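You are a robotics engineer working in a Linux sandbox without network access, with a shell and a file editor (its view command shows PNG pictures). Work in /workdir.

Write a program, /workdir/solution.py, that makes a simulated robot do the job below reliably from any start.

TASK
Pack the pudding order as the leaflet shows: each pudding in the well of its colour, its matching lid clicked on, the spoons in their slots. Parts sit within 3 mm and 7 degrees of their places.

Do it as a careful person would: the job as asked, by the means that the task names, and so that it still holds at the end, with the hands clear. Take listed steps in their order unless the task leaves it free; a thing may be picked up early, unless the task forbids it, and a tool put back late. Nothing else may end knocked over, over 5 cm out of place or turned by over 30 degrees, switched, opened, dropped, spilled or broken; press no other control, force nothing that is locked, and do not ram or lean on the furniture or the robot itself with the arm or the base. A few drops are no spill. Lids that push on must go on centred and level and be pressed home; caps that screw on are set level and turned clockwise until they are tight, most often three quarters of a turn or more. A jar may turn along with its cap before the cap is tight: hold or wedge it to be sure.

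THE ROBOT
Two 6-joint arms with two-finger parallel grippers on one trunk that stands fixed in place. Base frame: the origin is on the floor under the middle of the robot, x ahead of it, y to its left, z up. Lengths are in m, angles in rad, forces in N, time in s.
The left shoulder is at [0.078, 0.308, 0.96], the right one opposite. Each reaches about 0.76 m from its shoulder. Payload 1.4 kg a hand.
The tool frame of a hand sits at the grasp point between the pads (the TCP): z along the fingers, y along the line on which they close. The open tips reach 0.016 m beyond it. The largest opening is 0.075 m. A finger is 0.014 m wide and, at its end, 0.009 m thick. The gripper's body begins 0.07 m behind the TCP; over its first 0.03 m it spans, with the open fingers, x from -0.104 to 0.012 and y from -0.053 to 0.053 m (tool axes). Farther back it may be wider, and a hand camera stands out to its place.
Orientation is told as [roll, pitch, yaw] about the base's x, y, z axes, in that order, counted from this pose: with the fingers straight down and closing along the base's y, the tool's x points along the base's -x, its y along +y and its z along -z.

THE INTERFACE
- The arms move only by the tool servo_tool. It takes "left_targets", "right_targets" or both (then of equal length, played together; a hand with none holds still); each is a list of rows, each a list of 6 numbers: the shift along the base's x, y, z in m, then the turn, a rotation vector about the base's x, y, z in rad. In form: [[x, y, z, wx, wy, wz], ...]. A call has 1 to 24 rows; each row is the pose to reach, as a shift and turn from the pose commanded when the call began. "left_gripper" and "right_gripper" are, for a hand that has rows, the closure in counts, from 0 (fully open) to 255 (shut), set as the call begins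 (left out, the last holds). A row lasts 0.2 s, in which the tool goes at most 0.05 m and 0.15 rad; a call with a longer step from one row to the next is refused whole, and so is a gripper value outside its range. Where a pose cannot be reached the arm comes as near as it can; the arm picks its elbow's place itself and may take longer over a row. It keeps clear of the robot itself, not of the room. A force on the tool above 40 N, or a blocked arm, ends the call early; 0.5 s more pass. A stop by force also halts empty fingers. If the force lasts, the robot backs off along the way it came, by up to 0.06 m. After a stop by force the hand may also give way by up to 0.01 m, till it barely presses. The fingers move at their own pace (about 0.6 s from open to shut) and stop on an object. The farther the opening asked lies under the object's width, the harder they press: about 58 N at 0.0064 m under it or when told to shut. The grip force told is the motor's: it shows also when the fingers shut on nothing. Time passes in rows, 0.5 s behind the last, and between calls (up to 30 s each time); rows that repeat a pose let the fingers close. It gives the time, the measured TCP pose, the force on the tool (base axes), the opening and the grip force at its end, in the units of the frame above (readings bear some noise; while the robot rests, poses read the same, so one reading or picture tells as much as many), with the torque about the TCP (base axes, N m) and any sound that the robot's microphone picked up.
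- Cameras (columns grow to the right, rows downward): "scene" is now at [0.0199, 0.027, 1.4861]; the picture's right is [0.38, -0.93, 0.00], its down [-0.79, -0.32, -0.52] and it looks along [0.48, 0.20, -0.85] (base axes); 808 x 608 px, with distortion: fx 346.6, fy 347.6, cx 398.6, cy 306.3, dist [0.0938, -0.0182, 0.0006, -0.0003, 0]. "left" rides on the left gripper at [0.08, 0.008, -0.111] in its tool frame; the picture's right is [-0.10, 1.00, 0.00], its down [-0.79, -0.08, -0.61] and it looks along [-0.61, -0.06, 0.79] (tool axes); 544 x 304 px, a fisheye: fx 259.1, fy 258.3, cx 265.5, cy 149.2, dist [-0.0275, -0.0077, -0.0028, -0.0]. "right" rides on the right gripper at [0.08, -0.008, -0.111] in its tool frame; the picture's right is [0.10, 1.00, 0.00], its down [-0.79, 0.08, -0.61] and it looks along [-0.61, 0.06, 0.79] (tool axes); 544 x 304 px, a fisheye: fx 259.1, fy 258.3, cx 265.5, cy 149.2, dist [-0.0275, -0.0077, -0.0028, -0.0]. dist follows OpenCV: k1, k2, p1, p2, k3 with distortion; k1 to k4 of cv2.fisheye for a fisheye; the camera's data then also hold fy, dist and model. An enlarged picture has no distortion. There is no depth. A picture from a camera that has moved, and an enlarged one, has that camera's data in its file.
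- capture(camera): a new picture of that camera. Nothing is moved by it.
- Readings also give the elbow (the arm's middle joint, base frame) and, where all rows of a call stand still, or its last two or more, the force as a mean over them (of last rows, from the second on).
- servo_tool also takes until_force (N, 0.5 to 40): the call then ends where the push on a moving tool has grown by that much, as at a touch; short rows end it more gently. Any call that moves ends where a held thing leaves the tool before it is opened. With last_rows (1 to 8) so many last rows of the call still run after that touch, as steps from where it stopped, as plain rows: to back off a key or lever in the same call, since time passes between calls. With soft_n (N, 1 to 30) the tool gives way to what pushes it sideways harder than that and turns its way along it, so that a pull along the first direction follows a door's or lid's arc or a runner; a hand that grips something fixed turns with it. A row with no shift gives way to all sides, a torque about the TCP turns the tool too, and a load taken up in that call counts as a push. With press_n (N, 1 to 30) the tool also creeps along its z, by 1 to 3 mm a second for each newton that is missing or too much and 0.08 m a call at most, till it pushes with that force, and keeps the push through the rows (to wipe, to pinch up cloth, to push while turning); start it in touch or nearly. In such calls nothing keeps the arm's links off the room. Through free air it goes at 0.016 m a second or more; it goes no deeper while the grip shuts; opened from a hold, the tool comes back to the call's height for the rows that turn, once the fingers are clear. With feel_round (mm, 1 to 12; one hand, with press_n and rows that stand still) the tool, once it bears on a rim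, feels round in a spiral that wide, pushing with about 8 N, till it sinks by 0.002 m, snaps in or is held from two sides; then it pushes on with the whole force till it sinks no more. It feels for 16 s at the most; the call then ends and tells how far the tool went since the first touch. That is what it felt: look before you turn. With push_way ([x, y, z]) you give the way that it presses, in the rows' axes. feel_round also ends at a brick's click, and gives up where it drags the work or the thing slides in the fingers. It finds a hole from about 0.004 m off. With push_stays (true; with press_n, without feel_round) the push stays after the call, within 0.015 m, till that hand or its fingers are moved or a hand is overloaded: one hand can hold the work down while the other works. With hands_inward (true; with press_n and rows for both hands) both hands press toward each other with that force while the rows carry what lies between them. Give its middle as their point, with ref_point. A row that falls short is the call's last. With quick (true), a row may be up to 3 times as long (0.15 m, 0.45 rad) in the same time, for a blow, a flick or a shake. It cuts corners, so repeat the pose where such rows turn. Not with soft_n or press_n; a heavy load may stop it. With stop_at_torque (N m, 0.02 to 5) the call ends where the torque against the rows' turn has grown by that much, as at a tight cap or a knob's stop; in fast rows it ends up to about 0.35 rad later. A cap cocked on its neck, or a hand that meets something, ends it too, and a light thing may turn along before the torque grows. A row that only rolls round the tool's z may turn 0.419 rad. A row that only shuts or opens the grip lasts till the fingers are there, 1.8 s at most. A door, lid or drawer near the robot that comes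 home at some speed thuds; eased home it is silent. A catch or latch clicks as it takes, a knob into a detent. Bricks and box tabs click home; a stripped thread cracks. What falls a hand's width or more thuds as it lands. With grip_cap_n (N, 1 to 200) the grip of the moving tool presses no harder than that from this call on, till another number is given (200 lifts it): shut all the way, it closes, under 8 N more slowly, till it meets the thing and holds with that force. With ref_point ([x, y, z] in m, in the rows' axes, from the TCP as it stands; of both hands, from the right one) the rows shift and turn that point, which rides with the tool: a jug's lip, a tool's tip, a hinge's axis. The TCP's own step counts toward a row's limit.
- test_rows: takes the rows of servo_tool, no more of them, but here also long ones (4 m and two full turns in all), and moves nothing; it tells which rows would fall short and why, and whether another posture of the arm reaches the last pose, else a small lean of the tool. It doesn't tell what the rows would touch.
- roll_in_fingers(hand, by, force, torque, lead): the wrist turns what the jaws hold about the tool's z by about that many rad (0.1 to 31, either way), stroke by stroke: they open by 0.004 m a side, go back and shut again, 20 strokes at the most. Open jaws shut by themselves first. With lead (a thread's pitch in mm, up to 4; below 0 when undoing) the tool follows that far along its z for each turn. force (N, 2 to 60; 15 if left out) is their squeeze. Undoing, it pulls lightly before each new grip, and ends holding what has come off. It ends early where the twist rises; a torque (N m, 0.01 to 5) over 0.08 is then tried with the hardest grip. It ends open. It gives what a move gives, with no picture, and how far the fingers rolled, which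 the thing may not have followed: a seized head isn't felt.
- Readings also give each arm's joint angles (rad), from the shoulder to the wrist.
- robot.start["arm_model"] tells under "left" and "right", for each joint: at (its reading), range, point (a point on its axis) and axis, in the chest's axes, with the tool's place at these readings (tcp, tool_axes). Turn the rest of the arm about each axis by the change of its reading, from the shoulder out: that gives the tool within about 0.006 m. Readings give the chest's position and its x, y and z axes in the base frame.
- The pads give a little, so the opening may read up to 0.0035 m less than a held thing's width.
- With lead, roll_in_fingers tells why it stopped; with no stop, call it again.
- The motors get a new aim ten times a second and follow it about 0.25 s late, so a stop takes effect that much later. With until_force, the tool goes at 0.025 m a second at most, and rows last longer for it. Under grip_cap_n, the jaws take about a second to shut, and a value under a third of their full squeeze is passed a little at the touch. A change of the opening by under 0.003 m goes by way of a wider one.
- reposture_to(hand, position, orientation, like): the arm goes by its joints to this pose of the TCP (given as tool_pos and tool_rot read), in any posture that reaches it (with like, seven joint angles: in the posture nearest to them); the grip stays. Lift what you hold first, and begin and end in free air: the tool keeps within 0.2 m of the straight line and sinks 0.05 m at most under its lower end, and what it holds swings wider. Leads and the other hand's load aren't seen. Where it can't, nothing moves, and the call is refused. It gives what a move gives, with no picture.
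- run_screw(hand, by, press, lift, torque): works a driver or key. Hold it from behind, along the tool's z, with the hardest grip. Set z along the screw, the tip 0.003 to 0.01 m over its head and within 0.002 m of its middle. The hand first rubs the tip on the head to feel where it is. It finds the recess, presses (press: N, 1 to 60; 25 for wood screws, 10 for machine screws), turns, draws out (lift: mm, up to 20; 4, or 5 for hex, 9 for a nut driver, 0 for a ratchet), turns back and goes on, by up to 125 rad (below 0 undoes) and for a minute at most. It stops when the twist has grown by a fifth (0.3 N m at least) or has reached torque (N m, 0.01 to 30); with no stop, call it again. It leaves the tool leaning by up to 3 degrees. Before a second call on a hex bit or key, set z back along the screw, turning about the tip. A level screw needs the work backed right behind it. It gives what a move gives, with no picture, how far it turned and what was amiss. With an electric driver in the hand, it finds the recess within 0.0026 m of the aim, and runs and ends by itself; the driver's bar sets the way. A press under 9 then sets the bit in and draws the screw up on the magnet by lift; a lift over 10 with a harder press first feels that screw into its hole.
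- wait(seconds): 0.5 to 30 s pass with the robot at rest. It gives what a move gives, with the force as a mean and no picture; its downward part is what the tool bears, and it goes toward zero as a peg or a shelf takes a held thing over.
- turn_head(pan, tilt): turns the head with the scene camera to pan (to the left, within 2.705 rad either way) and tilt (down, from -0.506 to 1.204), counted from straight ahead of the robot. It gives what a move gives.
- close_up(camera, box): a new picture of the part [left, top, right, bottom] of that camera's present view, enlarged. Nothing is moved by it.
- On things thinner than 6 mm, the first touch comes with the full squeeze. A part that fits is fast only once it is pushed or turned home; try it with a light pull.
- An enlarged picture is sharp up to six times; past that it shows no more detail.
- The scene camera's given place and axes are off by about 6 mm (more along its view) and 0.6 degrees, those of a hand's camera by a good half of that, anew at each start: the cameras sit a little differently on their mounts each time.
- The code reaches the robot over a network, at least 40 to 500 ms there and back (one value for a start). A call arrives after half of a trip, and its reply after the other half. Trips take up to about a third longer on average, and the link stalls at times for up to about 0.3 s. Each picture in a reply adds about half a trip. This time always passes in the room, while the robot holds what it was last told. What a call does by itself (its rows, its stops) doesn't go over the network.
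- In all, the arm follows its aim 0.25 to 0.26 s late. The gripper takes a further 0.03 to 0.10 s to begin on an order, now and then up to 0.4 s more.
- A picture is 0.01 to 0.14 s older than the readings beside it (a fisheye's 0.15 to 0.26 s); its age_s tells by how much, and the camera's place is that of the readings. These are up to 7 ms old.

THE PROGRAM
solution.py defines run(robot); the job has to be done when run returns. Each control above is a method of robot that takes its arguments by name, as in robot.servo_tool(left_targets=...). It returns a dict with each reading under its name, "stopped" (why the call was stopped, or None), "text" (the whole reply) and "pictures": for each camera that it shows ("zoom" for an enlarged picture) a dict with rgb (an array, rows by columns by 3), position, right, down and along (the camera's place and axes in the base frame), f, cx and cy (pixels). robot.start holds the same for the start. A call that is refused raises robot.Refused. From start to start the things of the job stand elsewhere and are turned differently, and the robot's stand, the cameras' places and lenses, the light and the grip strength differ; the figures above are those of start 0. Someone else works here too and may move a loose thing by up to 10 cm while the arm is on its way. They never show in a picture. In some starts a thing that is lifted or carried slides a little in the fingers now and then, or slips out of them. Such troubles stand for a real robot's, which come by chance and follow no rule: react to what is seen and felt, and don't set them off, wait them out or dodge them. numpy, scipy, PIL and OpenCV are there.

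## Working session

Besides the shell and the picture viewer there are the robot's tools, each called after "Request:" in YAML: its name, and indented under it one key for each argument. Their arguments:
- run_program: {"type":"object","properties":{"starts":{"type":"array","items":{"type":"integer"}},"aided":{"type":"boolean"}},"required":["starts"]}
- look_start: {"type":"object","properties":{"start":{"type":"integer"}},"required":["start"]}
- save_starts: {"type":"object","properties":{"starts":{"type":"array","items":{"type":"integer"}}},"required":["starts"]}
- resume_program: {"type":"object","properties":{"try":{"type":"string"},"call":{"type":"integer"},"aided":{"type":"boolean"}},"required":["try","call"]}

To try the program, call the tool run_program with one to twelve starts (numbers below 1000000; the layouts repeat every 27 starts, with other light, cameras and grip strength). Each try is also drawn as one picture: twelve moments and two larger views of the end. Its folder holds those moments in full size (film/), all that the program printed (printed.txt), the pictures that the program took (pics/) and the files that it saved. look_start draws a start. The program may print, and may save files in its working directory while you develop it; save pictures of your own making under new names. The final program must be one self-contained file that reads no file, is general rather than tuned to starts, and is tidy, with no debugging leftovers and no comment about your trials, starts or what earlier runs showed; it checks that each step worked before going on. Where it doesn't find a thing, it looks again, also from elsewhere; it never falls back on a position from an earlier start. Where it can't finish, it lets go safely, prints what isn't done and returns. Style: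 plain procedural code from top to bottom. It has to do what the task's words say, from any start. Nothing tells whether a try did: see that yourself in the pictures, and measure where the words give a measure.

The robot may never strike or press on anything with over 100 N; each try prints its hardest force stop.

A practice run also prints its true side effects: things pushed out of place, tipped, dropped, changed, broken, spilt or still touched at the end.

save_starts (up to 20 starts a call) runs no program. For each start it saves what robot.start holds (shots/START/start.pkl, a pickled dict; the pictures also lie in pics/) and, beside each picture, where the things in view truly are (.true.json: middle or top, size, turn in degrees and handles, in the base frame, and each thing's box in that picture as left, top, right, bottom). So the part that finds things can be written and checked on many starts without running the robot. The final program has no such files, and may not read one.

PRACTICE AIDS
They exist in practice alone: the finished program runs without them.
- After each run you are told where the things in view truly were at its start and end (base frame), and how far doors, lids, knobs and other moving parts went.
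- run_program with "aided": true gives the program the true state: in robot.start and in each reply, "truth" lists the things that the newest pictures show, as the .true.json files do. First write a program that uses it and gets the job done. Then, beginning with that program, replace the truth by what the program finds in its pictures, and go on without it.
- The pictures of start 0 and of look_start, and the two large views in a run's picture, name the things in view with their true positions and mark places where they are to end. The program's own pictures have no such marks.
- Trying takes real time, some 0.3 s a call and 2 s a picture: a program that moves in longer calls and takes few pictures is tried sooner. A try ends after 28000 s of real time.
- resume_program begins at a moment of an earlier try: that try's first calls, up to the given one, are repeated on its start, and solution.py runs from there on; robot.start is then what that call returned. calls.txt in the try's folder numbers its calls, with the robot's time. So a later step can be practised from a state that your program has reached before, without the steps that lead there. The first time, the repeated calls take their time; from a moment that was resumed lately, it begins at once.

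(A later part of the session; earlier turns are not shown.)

```bash
cd /workdir && cat build.sh && wc -l src/*.py && cat src/10_head.py src/20_shapes.py
```

```text
#!/bin/bash
# build.sh [final]
if [ "$1" = final ]; then cat src/*.py > solution.py; else cat src/*.py dbg.py $1 > solution.py; fi
python3 -m py_compile solution.py && wc -l solution.py
  160 src/10_head.py
  136 src/20_shapes.py
  259 src/30_see.py
  119 src/35_arm.py
  247 src/40_find.py
  215 src/50_plan.py
  113 src/60_move.py
  264 src/70_job.py
 1513 total
"""Pack the pudding order in the leaflet's order: spoons, back puddings, front puddings, lids.

Every part is located by fitting a model of its edges to close-up pictures. The same fits tell how far
each hand truly is from its readings, so all goals are worked out as true poses (4x4 matrices in the
base frame) and turned into readings only when an arm moves. Things are named by pairs such as
("cup", "mango"), and world["poses"] holds the pose of each thing whose place is known.
"""
import collections
import functools
import itertools

import cv2
import numpy as np
from scipy.spatial.transform import Rotation

# The kit, in metres. A part's frame has its origin in the middle of its foot and z up. The carrier's x points
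# from the wells to the spoon slots. The board's frame is that of the carrier as it is first found.
BOARD_Z, DECK_Z = 0.748, 0.895
BOARD_X, BOARD_Y = (-0.155, 0.265), (-0.38, 0.38)
LEAFLET_X = 0.30
FLOOR = 0.004
WELLS = {"matcha": (0.0255, 0.046), "mango": (0.0255, -0.046), "cocoa": (-0.0625, -0.046), "berry": (-0.0625, 0.046)}
SLOTS = [(0.0873, y) for y in (0.06, 0.02, -0.02, -0.06)]
STANDS = [(0.13, y) for y in (0.24, 0.18, -0.18, -0.24)]
HEIGHT = {"cup": 0.060, "lid": 0.014, "spoon": 0.095, "well": 0.028, "slot": 0.032, "stand": 0.028, "plate": 0.009}
LID_SEAT = 0.053
PARTS = ("spoon", "cup", "lid")
CARRIER = ("plate", "well", "slot")
PLATE, BOARD = ("plate", "carrier"), ("board", "kit")
HOME = {"spoon": "slot", "cup": "well", "lid": "cup"}
ORDER = [("spoon", number) for number in range(4)] + [(kind, flavour) for kind in ("cup", "lid") for flavour in WELLS]

# Solid shapes as stacks of rounded blocks: half length, half width, corner radius, bore, bottom, top.
BLOCKS = {"cup": [(0, 0, 0.023, 0, 0, 0.02), (0, 0, 0.025, 0, 0.02, 0.045), (0, 0, 0.027, 0, 0.045, 0.06)],
          "lid": [(0, 0, 0.03, 0, 0, 0.014)],
          "spoon": [(0, 0.003, 0.0015, 0, 0, 0.066), (0, 0.0095, 0.0015, 0, 0.066, 0.095)],
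          "well": [(0, 0, 0.033, 0.0228, 0, 0.015), (0, 0, 0.031, 0.0228, 0.015, 0.028)],
          "slot": [(0.0035, 0.0068, 0.003, 0, 0, 0.032)],
          "stand": [(0.0045, 0.0078, 0.003, 0, 0, 0.028)],
          "plate": [(0.115, 0.103, 0, 0, 0, 0.009)],
          "deck": [(0.16, 0.43, 0, 0, 0, DECK_Z)]}

# Colours as the logarithm of red, green and blue over those of the board.
COLOURS = {("cup", "matcha"): (-0.52, -0.30, -0.97), ("cup", "mango"): (0.06, -0.16, -1.22),
           ("cup", "berry"): (-0.08, -0.49, -0.33), ("cup", "cocoa"): (-0.55, -0.91, -1.16),
           ("lid", "matcha"): (-0.84, -0.35, -1.01), ("lid", "mango"): (0.09, -0.10, -1.09),
           ("lid", "berry"): (0.10, -0.61, -0.26), ("lid", "cocoa"): (-0.70, -0.98, -1.08),
           ("well", "matcha"): (-1.03, -0.69, -1.15), ("well", "mango"): (-0.22, -0.40, -1.25),
           ("well", "berry"): (-0.37, -1.00, -0.72), ("well", "cocoa"): (-1.01, -1.24, -1.34),
           PLATE: (-0.19, -0.28, -0.44)}

# The arm: link lengths, the wrist's place in the tool frame, and the joints' ranges.
ARMS = ("left", "right")
ARM_BASE = {"left": np.array([0.06, 0.3, 0.96]), "right": np.array([0.06, -0.3, 0.96])}
SHOULDER_OUT, UPPER_ARM, FOREARM, WRIST_LINK = 0.02, 0.264, 0.2522, 0.074
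WRIST_IN_TOOL = np.array([-0.044, 0.0, -0.166])
JOINT_LOW = np.array([-2.5, -1.536, 0.035, -1.536, -1.536, -2.059])
JOINT_HIGH = np.array([2.5, 2.059, 3.054, 1.536, 1.536, 2.059])
FULL_OPENING, EMPTY_OPENING = 0.075, 0.0009
GRIP_FORCE = {"spoon": 18, "cup": 200, "lid": 200}
POINTING_DOWN = np.diag([-1.0, 1.0, -1.0])
UP = np.array([0.0, 0.0, 1.0])


# ---------------------------------------------------------------- poses

def turn(vector):
    return Rotation.from_rotvec(vector).as_matrix()


def turn_vector(matrix):
    return Rotation.from_matrix(matrix).as_rotvec()


def length(vectors):
    return np.linalg.norm(vectors, axis=-1)


def unit(vectors):
    return vectors / (length(vectors)[..., None] + 1e-12)


def wrapped(angle):
    return (angle + np.pi) % (2 * np.pi) - np.pi


def pose_of(position=(0, 0, 0), axes=np.eye(3)):
    pose = np.eye(4)
    pose[:3, :3], pose[:3, 3] = axes, position
    return pose


def squared_up(pose):
    return pose_of(pose[:3, 3], turn(turn_vector(pose[:3, :3])))


def spin(angle):
    return pose_of(axes=turn(UP * angle))


def inverse(pose):
    return pose_of(-pose[:3, 3] @ pose[:3, :3], pose[:3, :3].T)


def placed(pose, points):
    return np.asarray(points) @ pose[:3, :3].T + pose[:3, 3]


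def seen_from(pose, points):
    return (points - pose[:3, 3]) @ pose[:3, :3]


def shifted(poses, shift):
    poses = poses.copy()
    poses[..., :3, 3] += shift
    return poses


def nudged(poses, twists):
    """The poses after a shift and a turn about their own origins, both in base axes."""
    poses = shifted(poses, twists[..., :3])
    poses[..., :3, :3] = turn(twists[..., 3:]) @ poses[..., :3, :3]
    return poses


def twist_between(start, end):
    return np.r_[end[:3, 3] - start[:3, 3], turn_vector(end[:3, :3] @ start[:3, :3].T)]


def heading(pose):
    return np.arctan2(-pose[0, 1], pose[1, 1])


def lean(pose):
    return np.arccos(np.clip(pose[2, 2], -1, 1))


def tool_axes(yaw, tilt):
    """Fingers down, then tilted forward about the line on which they close, then turned about the vertical."""
    return turn(UP * yaw) @ turn([0, -tilt, 0]) @ POINTING_DOWN


def named(poses, *kinds):
    return [name for name in poses if name[0] in kinds]


def middle(poses, name):
    return placed(poses[name], UP * HEIGHT.get(name[0], 0) / 2)


def site_in(poses, holder):
    """A site is a pose for a part and what holds it there; None stands for the board."""
    height = {"stand": 0.0, "slot": FLOOR, "well": FLOOR, "cup": LID_SEAT}[holder[0]]
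    return {"pose": poses[holder] @ pose_of(UP * height), "holder": holder}


def site_on_board(place):
    return {"pose": pose_of([*place[:2], BOARD_Z]), "holder": None}


# ---------------------------------------------------------------- shapes
# An edge sample is a row of five vectors: its point, its direction, a normal that must face the camera and
# one that must not for it to show, and its cue: how the colour on its left differs from that on its right.

TOP, BOTTOM, OUTSIDE, INSIDE, CHAMFER, ANY = (0, 1), (0, -1), (1, 0), (-1, 0), (0.6, 0.8), (0, 0)
BRIGHTER, UNKNOWN = np.ones(3), np.zeros(3)
BIRCH = np.array([0.7, 0.3, -0.65])


def outline(radius, half_x=0.0, half_y=0.0, count=64):
    angles = (np.arange(count) + 0.5) * 2 * np.pi / count
    circle = np.c_[np.cos(angles), np.sin(angles)]
    return np.sign(circle) * (half_x, half_y) + radius * circle


def line_edges(starts, ends, facing, averted, cue):
    counts = np.maximum(1, np.round(length(ends - starts) / 0.002)).astype(int)
    shares = np.concatenate([(np.arange(count) + 0.5) / count for count in counts])[:, None]
    rows = np.stack(np.broadcast_arrays(starts, ends - starts, facing, averted, unit(cue)), 1).repeat(counts, 0)
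    rows[:, 0] += shares * rows[:, 1]
    rows[:, 1] = unit(rows[:, 1])
    return rows


def rim_edges(points, height, facing, averted, cue):
    """A level, counter-clockwise rim. Its normals are given by their outward and upward parts."""
    starts = np.c_[points, np.full(len(points), height)]
    ends = np.roll(starts, -1, 0)
    out = unit(np.cross(ends - starts, UP))
    return line_edges(starts, ends, facing[0] * out + facing[1] * UP, averted[0] * out + averted[1] * UP, cue)


def side_edges(lower, low, upper, high, cue):
    """The silhouettes of a wall between two rims."""
    starts, ends = np.c_[lower, np.full(len(lower), low)], np.c_[upper, np.full(len(upper), high)]
    after = unit(np.cross(np.roll(starts, -1, 0) - starts, ends - starts))
    before = np.roll(after, 1, 0)
    return np.vstack([line_edges(starts, ends, before, after, cue), line_edges(starts, ends, after, before, -cue)])


def slab_edges(points, low, high, cue):
    return np.vstack([rim_edges(points, high, TOP, OUTSIDE, cue), rim_edges(points, high, OUTSIDE, TOP, -cue),
                      rim_edges(points, low, OUTSIDE, BOTTOM, cue), rim_edges(points, low, BOTTOM, OUTSIDE, -cue),
                      side_edges(points, low, points, high, cue)])


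def cup_edges(tint):
    def wall(height):
        return outline(0.0221 + 0.081 * height)

    return np.vstack([rim_edges(outline(0.0254), 0.0548, INSIDE, ANY, tint),
                      rim_edges(outline(0.0257), 0.06, TOP, INSIDE, tint),
                      rim_edges(outline(0.027), 0.0598, TOP, OUTSIDE, UNKNOWN),
                      rim_edges(outline(0.027), 0.0598, OUTSIDE, TOP, UNKNOWN),
                      rim_edges(wall(0.0547), 0.0547, OUTSIDE, ANY, -tint),
                      rim_edges(wall(0.022), 0.022, OUTSIDE, ANY, tint),
                      rim_edges(wall(0.0116), 0.0116, OUTSIDE, ANY, -tint),
                      rim_edges(wall(0.0), 0.001, OUTSIDE, BOTTOM, tint),
                      side_edges(wall(0.022), 0.022, wall(0.052), 0.052, tint)])


def lid_edges(tint):
    top, skirt = outline(0.0282), outline(0.03)
    return np.vstack([rim_edges(top, 0.014, TOP, CHAMFER, tint), rim_edges(top, 0.014, CHAMFER, ANY, UNKNOWN),
                      rim_edges(skirt, 0.0123, CHAMFER, OUTSIDE, tint), rim_edges(skirt, 0.0123, OUTSIDE, ANY, UNKNOWN),
                      rim_edges(skirt, 0, OUTSIDE, BOTTOM, tint), side_edges(skirt, 0.001, skirt, 0.012, tint)])


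def well_edges(tint):
    return np.vstack([rim_edges(outline(0.034), FLOOR, (1, 0.2), ANY, UNKNOWN),
                      side_edges(outline(0.034), FLOOR, outline(0.03), 0.028, UNKNOWN),
                      rim_edges(outline(0.03), 0.028, TOP, ANY, UNKNOWN),
                      rim_edges(outline(0.0269), 0.028, TOP, ANY, -BRIGHTER),
                      rim_edges(outline(0.0245), 0.025, (-0.65, 0.76), ANY, -BRIGHTER),
                      rim_edges(outline(0.018, count=32), FLOOR, TOP, ANY, tint)])


def spoon_edges():
    bowl = np.linspace(-1.19, np.pi + 1.19, 33)
    shape = np.vstack([np.c_[np.linspace(-0.0048, 0.0048, 9), np.zeros(9)],
                       np.c_[0.011 * np.cos(bowl), 0.0787 + 0.0159 * np.sin(bowl)]])
    edges = slab_edges(shape, -0.00135, 0.00135, BIRCH)
    edges[:, :4] = np.roll(edges[:, :4], 1, 2)
    return edges


def finger_edges(side):
    """The outline of a fingertip as the hand's camera sees it; the origin is on the pad."""
    corners = np.array([(-0.02, 0, -0.0028), (-0.006, 0, 0.015), (0.006, 0, 0.0152), (0.006, 0.0023, 0.0152),
                        (0.006, 0.0069, -0.0098), (0.006, 0.012, -0.0225)]) * (1, side, 1)
    return line_edges(corners[:-1], corners[1:], np.array([1.0, 0, -1]), 0 * UP, side * BRIGHTER)


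@functools.cache
def edges_of(name):
    kind, label = name
    tint = np.array(COLOURS.get(name, (0, 0, 0)), float)
    tint -= 0.8 * tint.mean()
    if kind in ("cup", "lid", "well"):
        return {"cup": cup_edges, "lid": lid_edges, "well": well_edges}[kind](tint)
    if kind == "spoon":
        return spoon_edges()
    if kind == "finger":
        return finger_edges(label[1])
    if kind == "stand":
        return slab_edges(outline(0.003, 0.0044, 0.0073, 16), 0, 0.0282, -BRIGHTER)
    if kind == "slot":
        return np.vstack([rim_edges(outline(0.003, 0.0035, 0.0069, 8), 0.0318, TOP, ANY, BRIGHTER),
                          rim_edges(outline(0.001, 0.0031, 0.0062, 4), 0.032, TOP, ANY, -BRIGHTER)])
    edges = rim_edges(outline(0.0123, 0.0901, 0.0777, 24), FLOOR, TOP, ANY, UNKNOWN)
    return edges[(np.abs(edges[:, 0, :2]) > (0.068, 0.056)).all(1)]


def distance_to(kind, points):
    """The distance of points, given in a thing's own frame, from that thing; negative inside it."""
    x, y, z = np.moveaxis(points, -1, 0)
    nearest = np.inf
    for half_x, half_y, radius, bore, bottom, top in BLOCKS[kind]:
        along, across = np.abs(x) - half_x, np.abs(y) - half_y
        beside = np.hypot(np.maximum(along, 0), np.maximum(across, 0)) + np.minimum(np.maximum(along, across), 0)
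        beside = np.maximum(beside - radius, bore - beside) if bore else beside - radius
        above = np.maximum(z - top, bottom - z)
        gap = np.hypot(np.maximum(beside, 0), np.maximum(above, 0)) + np.minimum(np.maximum(beside, above), 0)
        nearest = np.minimum(nearest, gap)
    return nearest


def blocks_view(name, points):
    """Which of these points, given in a thing's own frame, lie inside it."""
    if name[0] != "finger":
        return distance_to(name[0], points) < 0
    x, y, z = np.moveaxis(points * (1, name[1][1], 1), -1, 0)
    return ((z < 0.019) & (z > -0.07) & (x < 0.008) & (x > np.minimum(z - 0.025, 2 * z))
            & (y > -0.0015) & (y < np.maximum(0.0075 - 0.18 * z, 0.005 - 0.45 * z)))
```

```bash
cd /workdir && cat src/30_see.py src/35_arm.py
```

```text
# ---------------------------------------------------------------- pictures

def camera_pose(picture):
    return squared_up(pose_of(picture["position"], np.array([picture["right"], picture["down"], picture["along"]]).T))


def close_up(robot, world, camera, points):
    """An enlarged picture that takes in these points, as far as the camera can see them."""
    lens, name = robot.start["pictures"][camera], ("camera", camera)
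    size, centre = np.array(lens["rgb"].shape[1::-1]), np.array([lens["cx"], lens["cy"]])
    local = seen_from(world["poses"][name], points)
    flat = np.clip(local[:, :2] / np.maximum(local[:, 2:], 0.01), -1.4, 1.4)

    def raw_pixels(spots):
        radius = length(spots)
        bent = np.arctan(radius) if lens["model"] == "fisheye" else radius
        bent = bent * (1 + lens["dist"][0] * bent ** 2 + lens["dist"][1] * bent ** 4)
        return centre + lens["f"] * unit(spots) * bent[:, None]

    low, high = flat.min(0), flat.max(0)
    aim, half = (low + high) / 2, np.maximum((high - low) / 2, 0.1)
    if camera != "scene":
        # A hand's close-up is a square as wide as its box, so a wider box also sees farther up and down.
        aim[1] = np.clip(aim[1], -0.5, 0.5)
        half = np.array([max(half[0], aim[1] - low[1], high[1] - aim[1]), 0.08])
    corners = raw_pixels(aim + half * np.array([(-1, -1), (1, -1), (1, 1), (-1, 1)]))
    box = np.r_[np.clip(corners.min(0), 0, size - 24), np.clip(corners.max(0), 24, size)]
    picture = robot.close_up(camera=camera, box=box.round().astype(int).tolist())["pictures"]["zoom"]
    return {"camera": name, "given": camera_pose(picture), "f": picture["f"],
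            "centre": np.array([picture["cx"], picture["cy"]]),
            "image": cv2.GaussianBlur(picture["rgb"].astype(np.float32) + 8, (0, 0), 0.8)}


def ball(centre, radius):
    return centre + radius * np.vstack([np.eye(3), -np.eye(3)])


def project(poses, view, points):
    local = seen_from(poses[view["camera"]], points)
    return view["f"] * local[..., :2] / np.maximum(local[..., 2:], 1e-3) + view["centre"]


def in_picture(view, pixels, border=4):
    return ((pixels > border) & (pixels < np.array(view["image"].shape[1::-1]) - 1 - border)).all(-1)


def colours_at(view, pixels):
    pixels = pixels.astype(np.float32)
    return cv2.remap(view["image"], pixels[..., 0], pixels[..., 1], cv2.INTER_LINEAR, borderMode=cv2.BORDER_REPLICATE)


def unobstructed(poses, view, points, owner=None):
    """Which points no known thing hides from the camera."""
    rays = poses[view["camera"]][:3, 3] - points
    at_deck_level = points + rays * np.clip((DECK_Z - 0.002 - points[:, 2:]) / np.maximum(rays[:, 2:], 1e-3), 0, 1)
    far, rays, free = length(rays), unit(rays), distance_to("deck", at_deck_level) > 0
    for name in named(poses, *PARTS, "well", "slot", "stand", "finger"):
        if name == owner and name[0] != "well":
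            continue
        offsets = middle(poses, name) - points
        radius = {"finger": 0.075, "slot": 0.021, "stand": 0.02, "well": 0.036}.get(name[0], 0.048)
        closest = np.clip((offsets * rays).sum(1), 0, far)
        near = free & (length(offsets - rays * closest[:, None]) < radius)
        if near.any():
            steps = closest[near, None] + np.arange(-radius, radius, 0.0025)
            steps = np.clip(steps, 0.005 if name == owner else 0.001, far[near, None])
            passed = points[near, None] + steps[..., None] * rays[near, None]
            free[near] = ~blocks_view(name, seen_from(poses[name], passed)).any(1)
    return free


def visible_edges(poses, view, name):
    edges = edges_of(name)
    to_camera = seen_from(poses[name], poses[view["camera"]][:3, 3]) - edges[:, 0]
    edges = edges[((edges[:, 2] * to_camera).sum(1) > 0) & ((edges[:, 3] * to_camera).sum(1) <= 0)
                  & (np.abs((edges[:, 1] * unit(to_camera)).sum(1)) < 0.97)]
    edges = edges[in_picture(view, project(poses, view, placed(poses[name], edges[:, 0])))]
    return edges[unobstructed(poses, view, placed(poses[name], edges[:, 0]), name)]


def edges_in_picture(poses, view, name, edges):
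    """The pixels of edge samples, and the unit normals that point to their left."""
    pixels = project(poses, view, placed(poses[name], edges[:, 0]))
    along = unit(project(poses, view, placed(poses[name], edges[:, 0] + 1e-4 * edges[:, 1])) - pixels)
    return pixels, along[:, ::-1] * (1, -1)


def contrast(steps, cues):
    """How well colour steps (samples, ..., 3) speak for an edge: best if they follow the samples' cues."""
    anyway = np.where(cues.any(1), 0.35, 0.7).reshape(-1, *[1] * (steps.ndim - 2))
    return np.maximum(np.einsum("n...c,nc->n...", steps, cues), anyway * length(steps))


# ---------------------------------------------------------------- fitting
# A mover is a group of things that may be off together, by about so much along and about a frame's axes.
# A match ties edge samples of one thing to the places where one view may show them: for each sample a
# pixel, a normal, and a few offsets along that normal, each with a merit from 0 to 1.


def mover(names, frame, shift, tilt):
    return {"names": list(names), "frame": squared_up(frame), "moved": np.zeros(6),
            "sigma": np.r_[np.ones(3) * shift, np.ones(3) * tilt]}


def on_board_mover(poses, names, shift, yaw=1e-4):
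    return mover(names, pose_of(middle(poses, names[0])), (shift, shift, 0.0002), (0.002, 0.002, yaw))


def nearby_edges(poses, view, name, reach):
    """Match each visible sample to the best edges that lie within that distance of it."""
    edges = visible_edges(poses, view, name)
    if not len(edges):
        return []
    pixels, normals = edges_in_picture(poses, view, name, edges)
    scale = view["f"] / seen_from(poses[view["camera"]], placed(poses[name], edges[:, 0]))[:, 2].mean()
    grain = max(1.0, 0.0003 * scale)
    count = max(6, int(2 * reach * scale / grain)) + 2
    offsets = np.arange(-count, count + 1) / 2
    line = pixels[:, None] + grain * offsets[:, None] * normals[:, None]
    profile = sum(colours_at(view, line + slide * grain * normals[:, None, ::-1] * (1, -1)) for slide in (-1.5, 0, 1.5))
    strength = contrast(2 * (profile[:, 2:] - profile[:, :-2]) / (profile[:, 2:] + profile[:, :-2] + 60), edges[:, 4])
    before, here, after = strength[:, :-2], strength[:, 1:-1], strength[:, 2:]
    merits = np.where((here >= before) & (here > after), np.tanh(np.maximum(here - 0.012, 0) / 0.06), 0)
    offsets = offsets[2:-2] + (0.25 * (before - after) / np.minimum(before - 2 * here + after, -1e-6)).clip(-0.5, 0.5)
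    best = np.arange(len(edges))[:, None], np.argsort(-merits)[:, :5]
    return [{"view": view, "name": name, "points": edges[:, 0], "pixels": pixels, "normals": normals / grain,
             "offsets": offsets[best], "merits": merits[best]}]


def swept_edges(poses, view, names, span):
    """Match these things' edges as one pattern, which may lie up to span away across the line of sight."""
    shown = {name: visible_edges(poses, view, name) for name in names}
    stride = 1 + sum(map(len, shown.values())) // 220
    shown = {name: edges[::stride] for name, edges in shown.items() if len(edges)}
    if not shown:
        return []
    points = np.vstack([placed(poses[name], edges[:, 0]) for name, edges in shown.items()])
    cues = np.vstack([edges[:, 4] for edges in shown.values()]).astype(np.float32)

    # Look at the pattern square on, at one pixel a millimetre.
    eye = poses[view["camera"]]
    sight = unit(seen_from(eye, points)).mean(0)
    distance = np.median(length(points - eye[:3, 3]))
    aimed = turn(unit(np.cross(UP, sight)) * np.arccos(unit(sight)[2]))
    frontal = {"camera": "frontal", "f": 1000 * distance, "centre": np.zeros(2)}
    posed = {**poses, "frontal": eye @ pose_of(axes=aimed)}
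    spots, normals = map(np.vstack, zip(*(edges_in_picture(posed, frontal, *item) for item in shown.items())))

    def original(pixels):
        rays = np.dstack([pixels, np.full(pixels.shape[:2], frontal["f"])]) @ aimed.T
        return view["f"] * rays[..., :2] / np.maximum(rays[..., 2:], 1) + view["centre"]

    steps = int(1000 * span)
    spots = np.clip(spots, -400, 400)
    corner = np.floor(1.2 * spots.min(0).clip(max=0) - steps - 0.2 * np.abs(spots).max() - 2)
    size = 1.2 * spots.max(0).clip(min=0) + steps + 0.2 * np.abs(spots).max() + 3 - corner
    grid = np.dstack(np.meshgrid(np.arange(size[0]), np.arange(size[1]))) + corner
    smooth = {"image": cv2.GaussianBlur(view["image"], (0, 0), 0.5 * view["f"] / frontal["f"])}
    image = cv2.GaussianBlur(np.log(colours_at(smooth, original(grid))), (0, 0), 0.8)
    slopes = [np.lib.stride_tricks.sliding_window_view(slope, (2 * steps + 1, 2 * steps + 1), (0, 1))
              for slope in np.gradient(image, axis=(1, 0))]
    shifts = np.arange(-steps, steps + 1)
    likely = 1 - 0.2 * (shifts ** 2 + shifts[:, None] ** 2) / steps ** 2

    # A wide pattern is also tried a little turned, nearer and farther.
    extent = np.sqrt((spots ** 2).sum(1).mean())
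    count = min(2, int(extent * span / distance / 3))
    variants = np.arange(-count, count + 1) * 0.2 * span / distance / max(count, 1)
    best = (-np.inf,)
    for roll, scale in itertools.product(2 * variants, 1 + variants):
        tried = scale * spots @ turn(UP * roll)[:2, :2]
        columns, rows = np.clip(np.round(tried - corner - steps).astype(int), 0, np.array(slopes[0].shape[1::-1]) - 1).T
        across = sum(slope[rows, columns] * normal[:, None, None, None]
                     for slope, normal in zip(slopes, normals.T.astype(np.float32)))
        score = np.tanh(contrast(np.moveaxis(across, 1, -1), cues) / 0.04).mean(0) * likely
        row, column = np.unravel_index(score.argmax(), score.shape)
        best = max(best, (score.max(), (tried + (shifts[column], shifts[row])).tolist()))
    targets = np.split(original(np.array([best[1]]))[0], np.cumsum([len(edges) for edges in shown.values()]))
    return [{"view": view, "name": name, "points": edges[:, 0], "pixels": pixels, "normals": np.tile(way, (len(edges), 1)),
             "offsets": np.zeros((len(edges), 1)), "merits": np.full((len(edges), 1), 0.1)}
            for (name, edges), pixels in zip(shown.items(), targets) for way in np.eye(2)]


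def misfits(poses, movers, match):
    """How far a match's samples lie from their edges, and how that changes as each mover goes by one sigma."""
    view, normals = match["view"], match["normals"]
    points = placed(poses[match["name"]], match["points"])
    local = seen_from(poses[view["camera"]], points)
    errors = ((project(poses, view, points) - match["pixels"]) * normals).sum(1)[:, None] - match["offsets"]
    pulls = view["f"] / local[:, 2:] * np.c_[normals, -(normals * local[:, :2]).sum(1) / local[:, 2]]
    pulls = pulls @ poses[view["camera"]][:3, :3].T
    slopes = np.zeros((len(points), len(movers), 6))
    for number, one in enumerate(movers):
        if moves(one, match):
            axes, origin = one["frame"][:3, :3], one["frame"][:3, 3]
            slopes[:, number] = moves(one, match) * np.c_[pulls @ axes, np.cross(points - origin, pulls) @ axes] * one["sigma"]
    return errors, slopes.reshape(len(points), -1), match["merits"]


def moves(one, match):
    return (match["name"] in one["names"]) - (match["view"]["camera"] in one["names"])


def settle(poses, movers, matches, tolerances, tries=1):
    """Move the movers, as little as their sigmas suggest, so that the matches agree. Edges that run close
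    together are easily mistaken for each other, so the best of several tries from scattered guesses counts."""
    rows = [misfits(poses, movers, match) for match in matches if any(moves(one, match) for one in movers)]
    if not rows:
        return
    errors, slopes, merits = map(np.vstack, zip(*rows))
    moved, prior = np.concatenate([one["moved"] for one in movers]), np.eye(slopes.shape[1])
    scatter = np.linalg.cholesky(np.linalg.inv(prior / 2 + slopes.T @ slopes / len(slopes) / 36))
    steps = np.random.default_rng(0).normal(size=(tries, len(moved))) @ scatter.T * (np.arange(tries) > 0)[:, None]
    for tolerance in tolerances:
        off = errors + (steps @ slopes.T)[..., None]
        agreement = merits / (1 + (off / tolerance) ** 2) ** 2
        weights = (agreement * (agreement == agreement.max(2, keepdims=True))) / 4
        normal = prior + (slopes.T * weights.sum(2)[:, None]) @ slopes
        steps -= np.linalg.solve(normal, ((weights * off).sum(2) @ slopes + steps + moved)[..., None])[..., 0]
    best = steps[(agreement.max(2).sum(1) / 4 - ((steps + moved) ** 2).sum(1) / 2).argmax()]
    for one, step in zip(movers, best.reshape(-1, 6)):
        frame = one["frame"] @ pose_of((step * one["sigma"])[:3], turn((step * one["sigma"])[3:]))
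        for name in one["names"]:
            poses[name] = frame @ inverse(one["frame"]) @ poses[name]
        one["frame"], one["moved"] = frame, one["moved"] + step


def fit(poses, views, names, movers, sweeps=()):
    """Fit these things to the views. Each sweep (view, names, span) first finds some of them roughly.
    Gives the new poses and, for each camera and thing, how many edge samples should show and how many do."""
    def matched(reach):
        return [match for view in views for name in names for match in nearby_edges(poses, view, name, reach)]

    poses, rough = dict(poses), []
    for view, group, span in sweeps:
        rough = [match for match in rough if match["view"] is not view or match["name"] not in group]
        rough += swept_edges(poses, view, group, span)
        for _ in range(2):
            settle(poses, movers, rough, [np.inf])
    for reach, tries in ((0.007, 120), (0.0035, 40)):
        matches = matched(reach)
        for one in movers:
            settle(poses, [one], matches, (6, 4, 3, 2, 1.5, 1.5), tries)
    matches = matched(0.0012)
    for _ in range(2):
        settle(poses, movers, matches, (2, 1.5, 1.5))
    support = {(view["camera"][1], name): np.zeros(2) for view in views for name in names}
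    for match in matches:
        errors, _, merits = misfits(poses, movers, match)
        support[match["view"]["camera"][1], match["name"]] += len(merits), ((np.abs(errors) < 1.2) & (merits > 0)).any(1).sum()
    return poses, support


def backing(support, camera, names):
    """The share of these things' edge samples that a camera confirmed; small samples count for less."""
    expected, confirmed = sum((support.get((camera, name), 0) for name in names), np.zeros(2))
    return confirmed / max(expected, 0.5 * expected + 12)


# ---------------------------------------------------------------- the arms and their errors

def arm_posture(arm, tools):
    """For an array of tool poses: the joint angles, the reach that is left over, and each joint's axis and place."""
    tool_x, tool_z = tools[:, :3, 0], tools[:, :3, 2]
    wrist = tools[:, :3, 3] + tools[:, :3, :3] @ WRIST_IN_TOOL
    outward = unit((wrist - ARM_BASE[arm]) * (1, 1, 0))
    sideways = np.cross(UP, outward)

    def raised(angle):
        return np.sin(angle)[:, None] * outward + np.cos(angle)[:, None] * UP

    pitch = np.arctan2((tool_z * outward).sum(1), tool_z[:, 2]) % (2 * np.pi)
    swing = np.arcsin(np.clip((tool_z * sideways).sum(1), -1, 1))
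    unrolled = raised(pitch + np.pi / 2)
    roll = np.arctan2((tool_x * np.cross(tool_z, unrolled)).sum(1), (tool_x * unrolled).sum(1))
    near_end, far_end = ARM_BASE[arm] + SHOULDER_OUT * outward, wrist - WRIST_LINK * raised(pitch)
    span = far_end - near_end
    bend = np.arccos(np.clip((length(span) ** 2 - UPPER_ARM ** 2 - FOREARM ** 2) / (2 * UPPER_ARM * FOREARM), -1, 1))
    shoulder = (np.arctan2((span * outward).sum(1), span[:, 2])
                - np.arctan2(FOREARM * np.sin(bend), UPPER_ARM + FOREARM * np.cos(bend)))
    elbow = bend + 0.24
    return {"joints": np.c_[np.arctan2(outward[:, 1], outward[:, 0]), shoulder, elbow, pitch - shoulder - elbow, swing, roll],
            "spare": UPPER_ARM + FOREARM - length(span),
            "axes": np.stack(np.broadcast_arrays(UP, sideways, sideways, sideways, unrolled, tool_z), 1),
            "places": np.stack(np.broadcast_arrays(ARM_BASE[arm], near_end, near_end + UPPER_ARM * raised(shoulder),
                                                   far_end, wrist, wrist), 1)}


def error_modes(arm, tools):
    """Twists of the tool, each of a likely size, that come from an offset in a joint, the hand or the base."""
    posture = arm_posture(arm, tools)
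    axes = posture["axes"] * np.array([0.008, 0.008, 0.01, 0.015, 0.015, 0.03])[:, None]
    modes = np.zeros((len(tools), 12, 6))
    modes[:, :6] = np.dstack([np.cross(axes, tools[:, None, :3, 3] - posture["places"]), axes])
    modes[:, 6:9, 3:] = 0.035 * tools[:, :3, :3].transpose(0, 2, 1)
    modes[:, 9:, :3] = 0.008 * np.eye(3)
    return modes


def trust_in_last_look(hand, readings):
    apart = (length(readings[:, :3, 3] - hand["seen at"][:3, 3]) / 0.25) ** 2
    return np.exp(-apart - ((readings[:, :3, :3] - hand["seen at"][:3, :3]) ** 2).sum((1, 2)) / 3)


def reading_error(world, arm, readings):
    """The twists that lead from readings to true poses: a model fitted to all looks, plus the last one's rest."""
    hand = world[arm]
    return (np.linalg.solve(hand["normal"], hand["pull"]) @ error_modes(arm, readings)
            + trust_in_last_look(hand, readings)[:, None] * hand["rest"])


def reading_for(world, arm, tools):
    return nudged(tools, -reading_error(world, arm, tools))


def learn_error(world, arm, true_pose):
    hand = world[arm]
    error, modes = twist_between(hand["reading"], true_pose), error_modes(arm, hand["reading"][None])[0]
    weighted = modes / np.repeat([0.003, 0.008], 3) ** 2
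    hand["normal"], hand["pull"] = hand["normal"] + weighted @ modes.T, hand["pull"] + weighted @ error
    hand["rest"], hand["seen at"] = error - np.linalg.solve(hand["normal"], hand["pull"]) @ modes, hand["reading"]


def doubt(world, arm):
    """How far off the hand's estimated pose may be: a shift and a turn."""
    hand = world[arm]
    modes = error_modes(arm, hand["reading"][None])[0]
    spread = np.sqrt(np.diag(modes.T @ np.linalg.solve(hand["normal"], modes))).reshape(2, 3).max(1)
    return np.hypot(spread, np.array([0.005, 0.012]) * (1 - 0.6 * trust_in_last_look(hand, hand["reading"][None])))


def fingers(arm):
    return [("finger", (arm, side)) for side in (1, -1)]


def refresh(world):
    """Put the hands, and all that rides on them, where the readings say they truly are."""
    poses = world["poses"]
    for arm in ARMS:
        hand = world[arm]
        tool = nudged(hand["reading"], reading_error(world, arm, hand["reading"][None])[0])
        poses["hand", arm], poses["camera", arm] = tool, tool @ hand["mount"]
        for name in fingers(arm):
            poses[name] = tool @ pose_of([0, name[1][1] * max(hand["opening"], 0.003) / 2, 0])
        if hand["holds"]:
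            poses[hand["holds"]] = tool @ hand["grip"]


def read_pose(reply, arm):
    axes = Rotation.from_euler("xyz", reply[arm + "_tool_rot"]).as_matrix() @ POINTING_DOWN
    return pose_of(reply[arm + "_tool_pos"], axes)


def take_readings(world, reply):
    for arm in ARMS:
        world[arm].update(reading=read_pose(reply, arm), opening=reply[arm + "_gripper_width"])
    refresh(world)


def forget(world, name):
    """Note that a part is not where it was thought to be."""
    world["poses"].pop(name, None)
    world["holder"].pop(name, None)
    world["done"].discard(name)


def new_world(start):
    """All that is known of the room. "holder" tells what a part sits in or on."""
    world = {"poses": {("deck", "robot"): np.eye(4), ("camera", "scene"): camera_pose(start["pictures"]["scene"])},
             "holder": {}, "done": set(), "snapped": set(), "failed": [], "scene error": np.eye(4)}
    for arm in ARMS:
        mount = inverse(read_pose(start, arm)) @ camera_pose(start["pictures"][arm])
        world[arm] = {"given mount": mount, "mount": mount, "calibrated": False, "normal": np.eye(12),
                      "pull": np.zeros(12), "rest": np.zeros(6), "seen at": np.eye(4), "holds": None, "grip": None}
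    take_readings(world, start)
    return world
```

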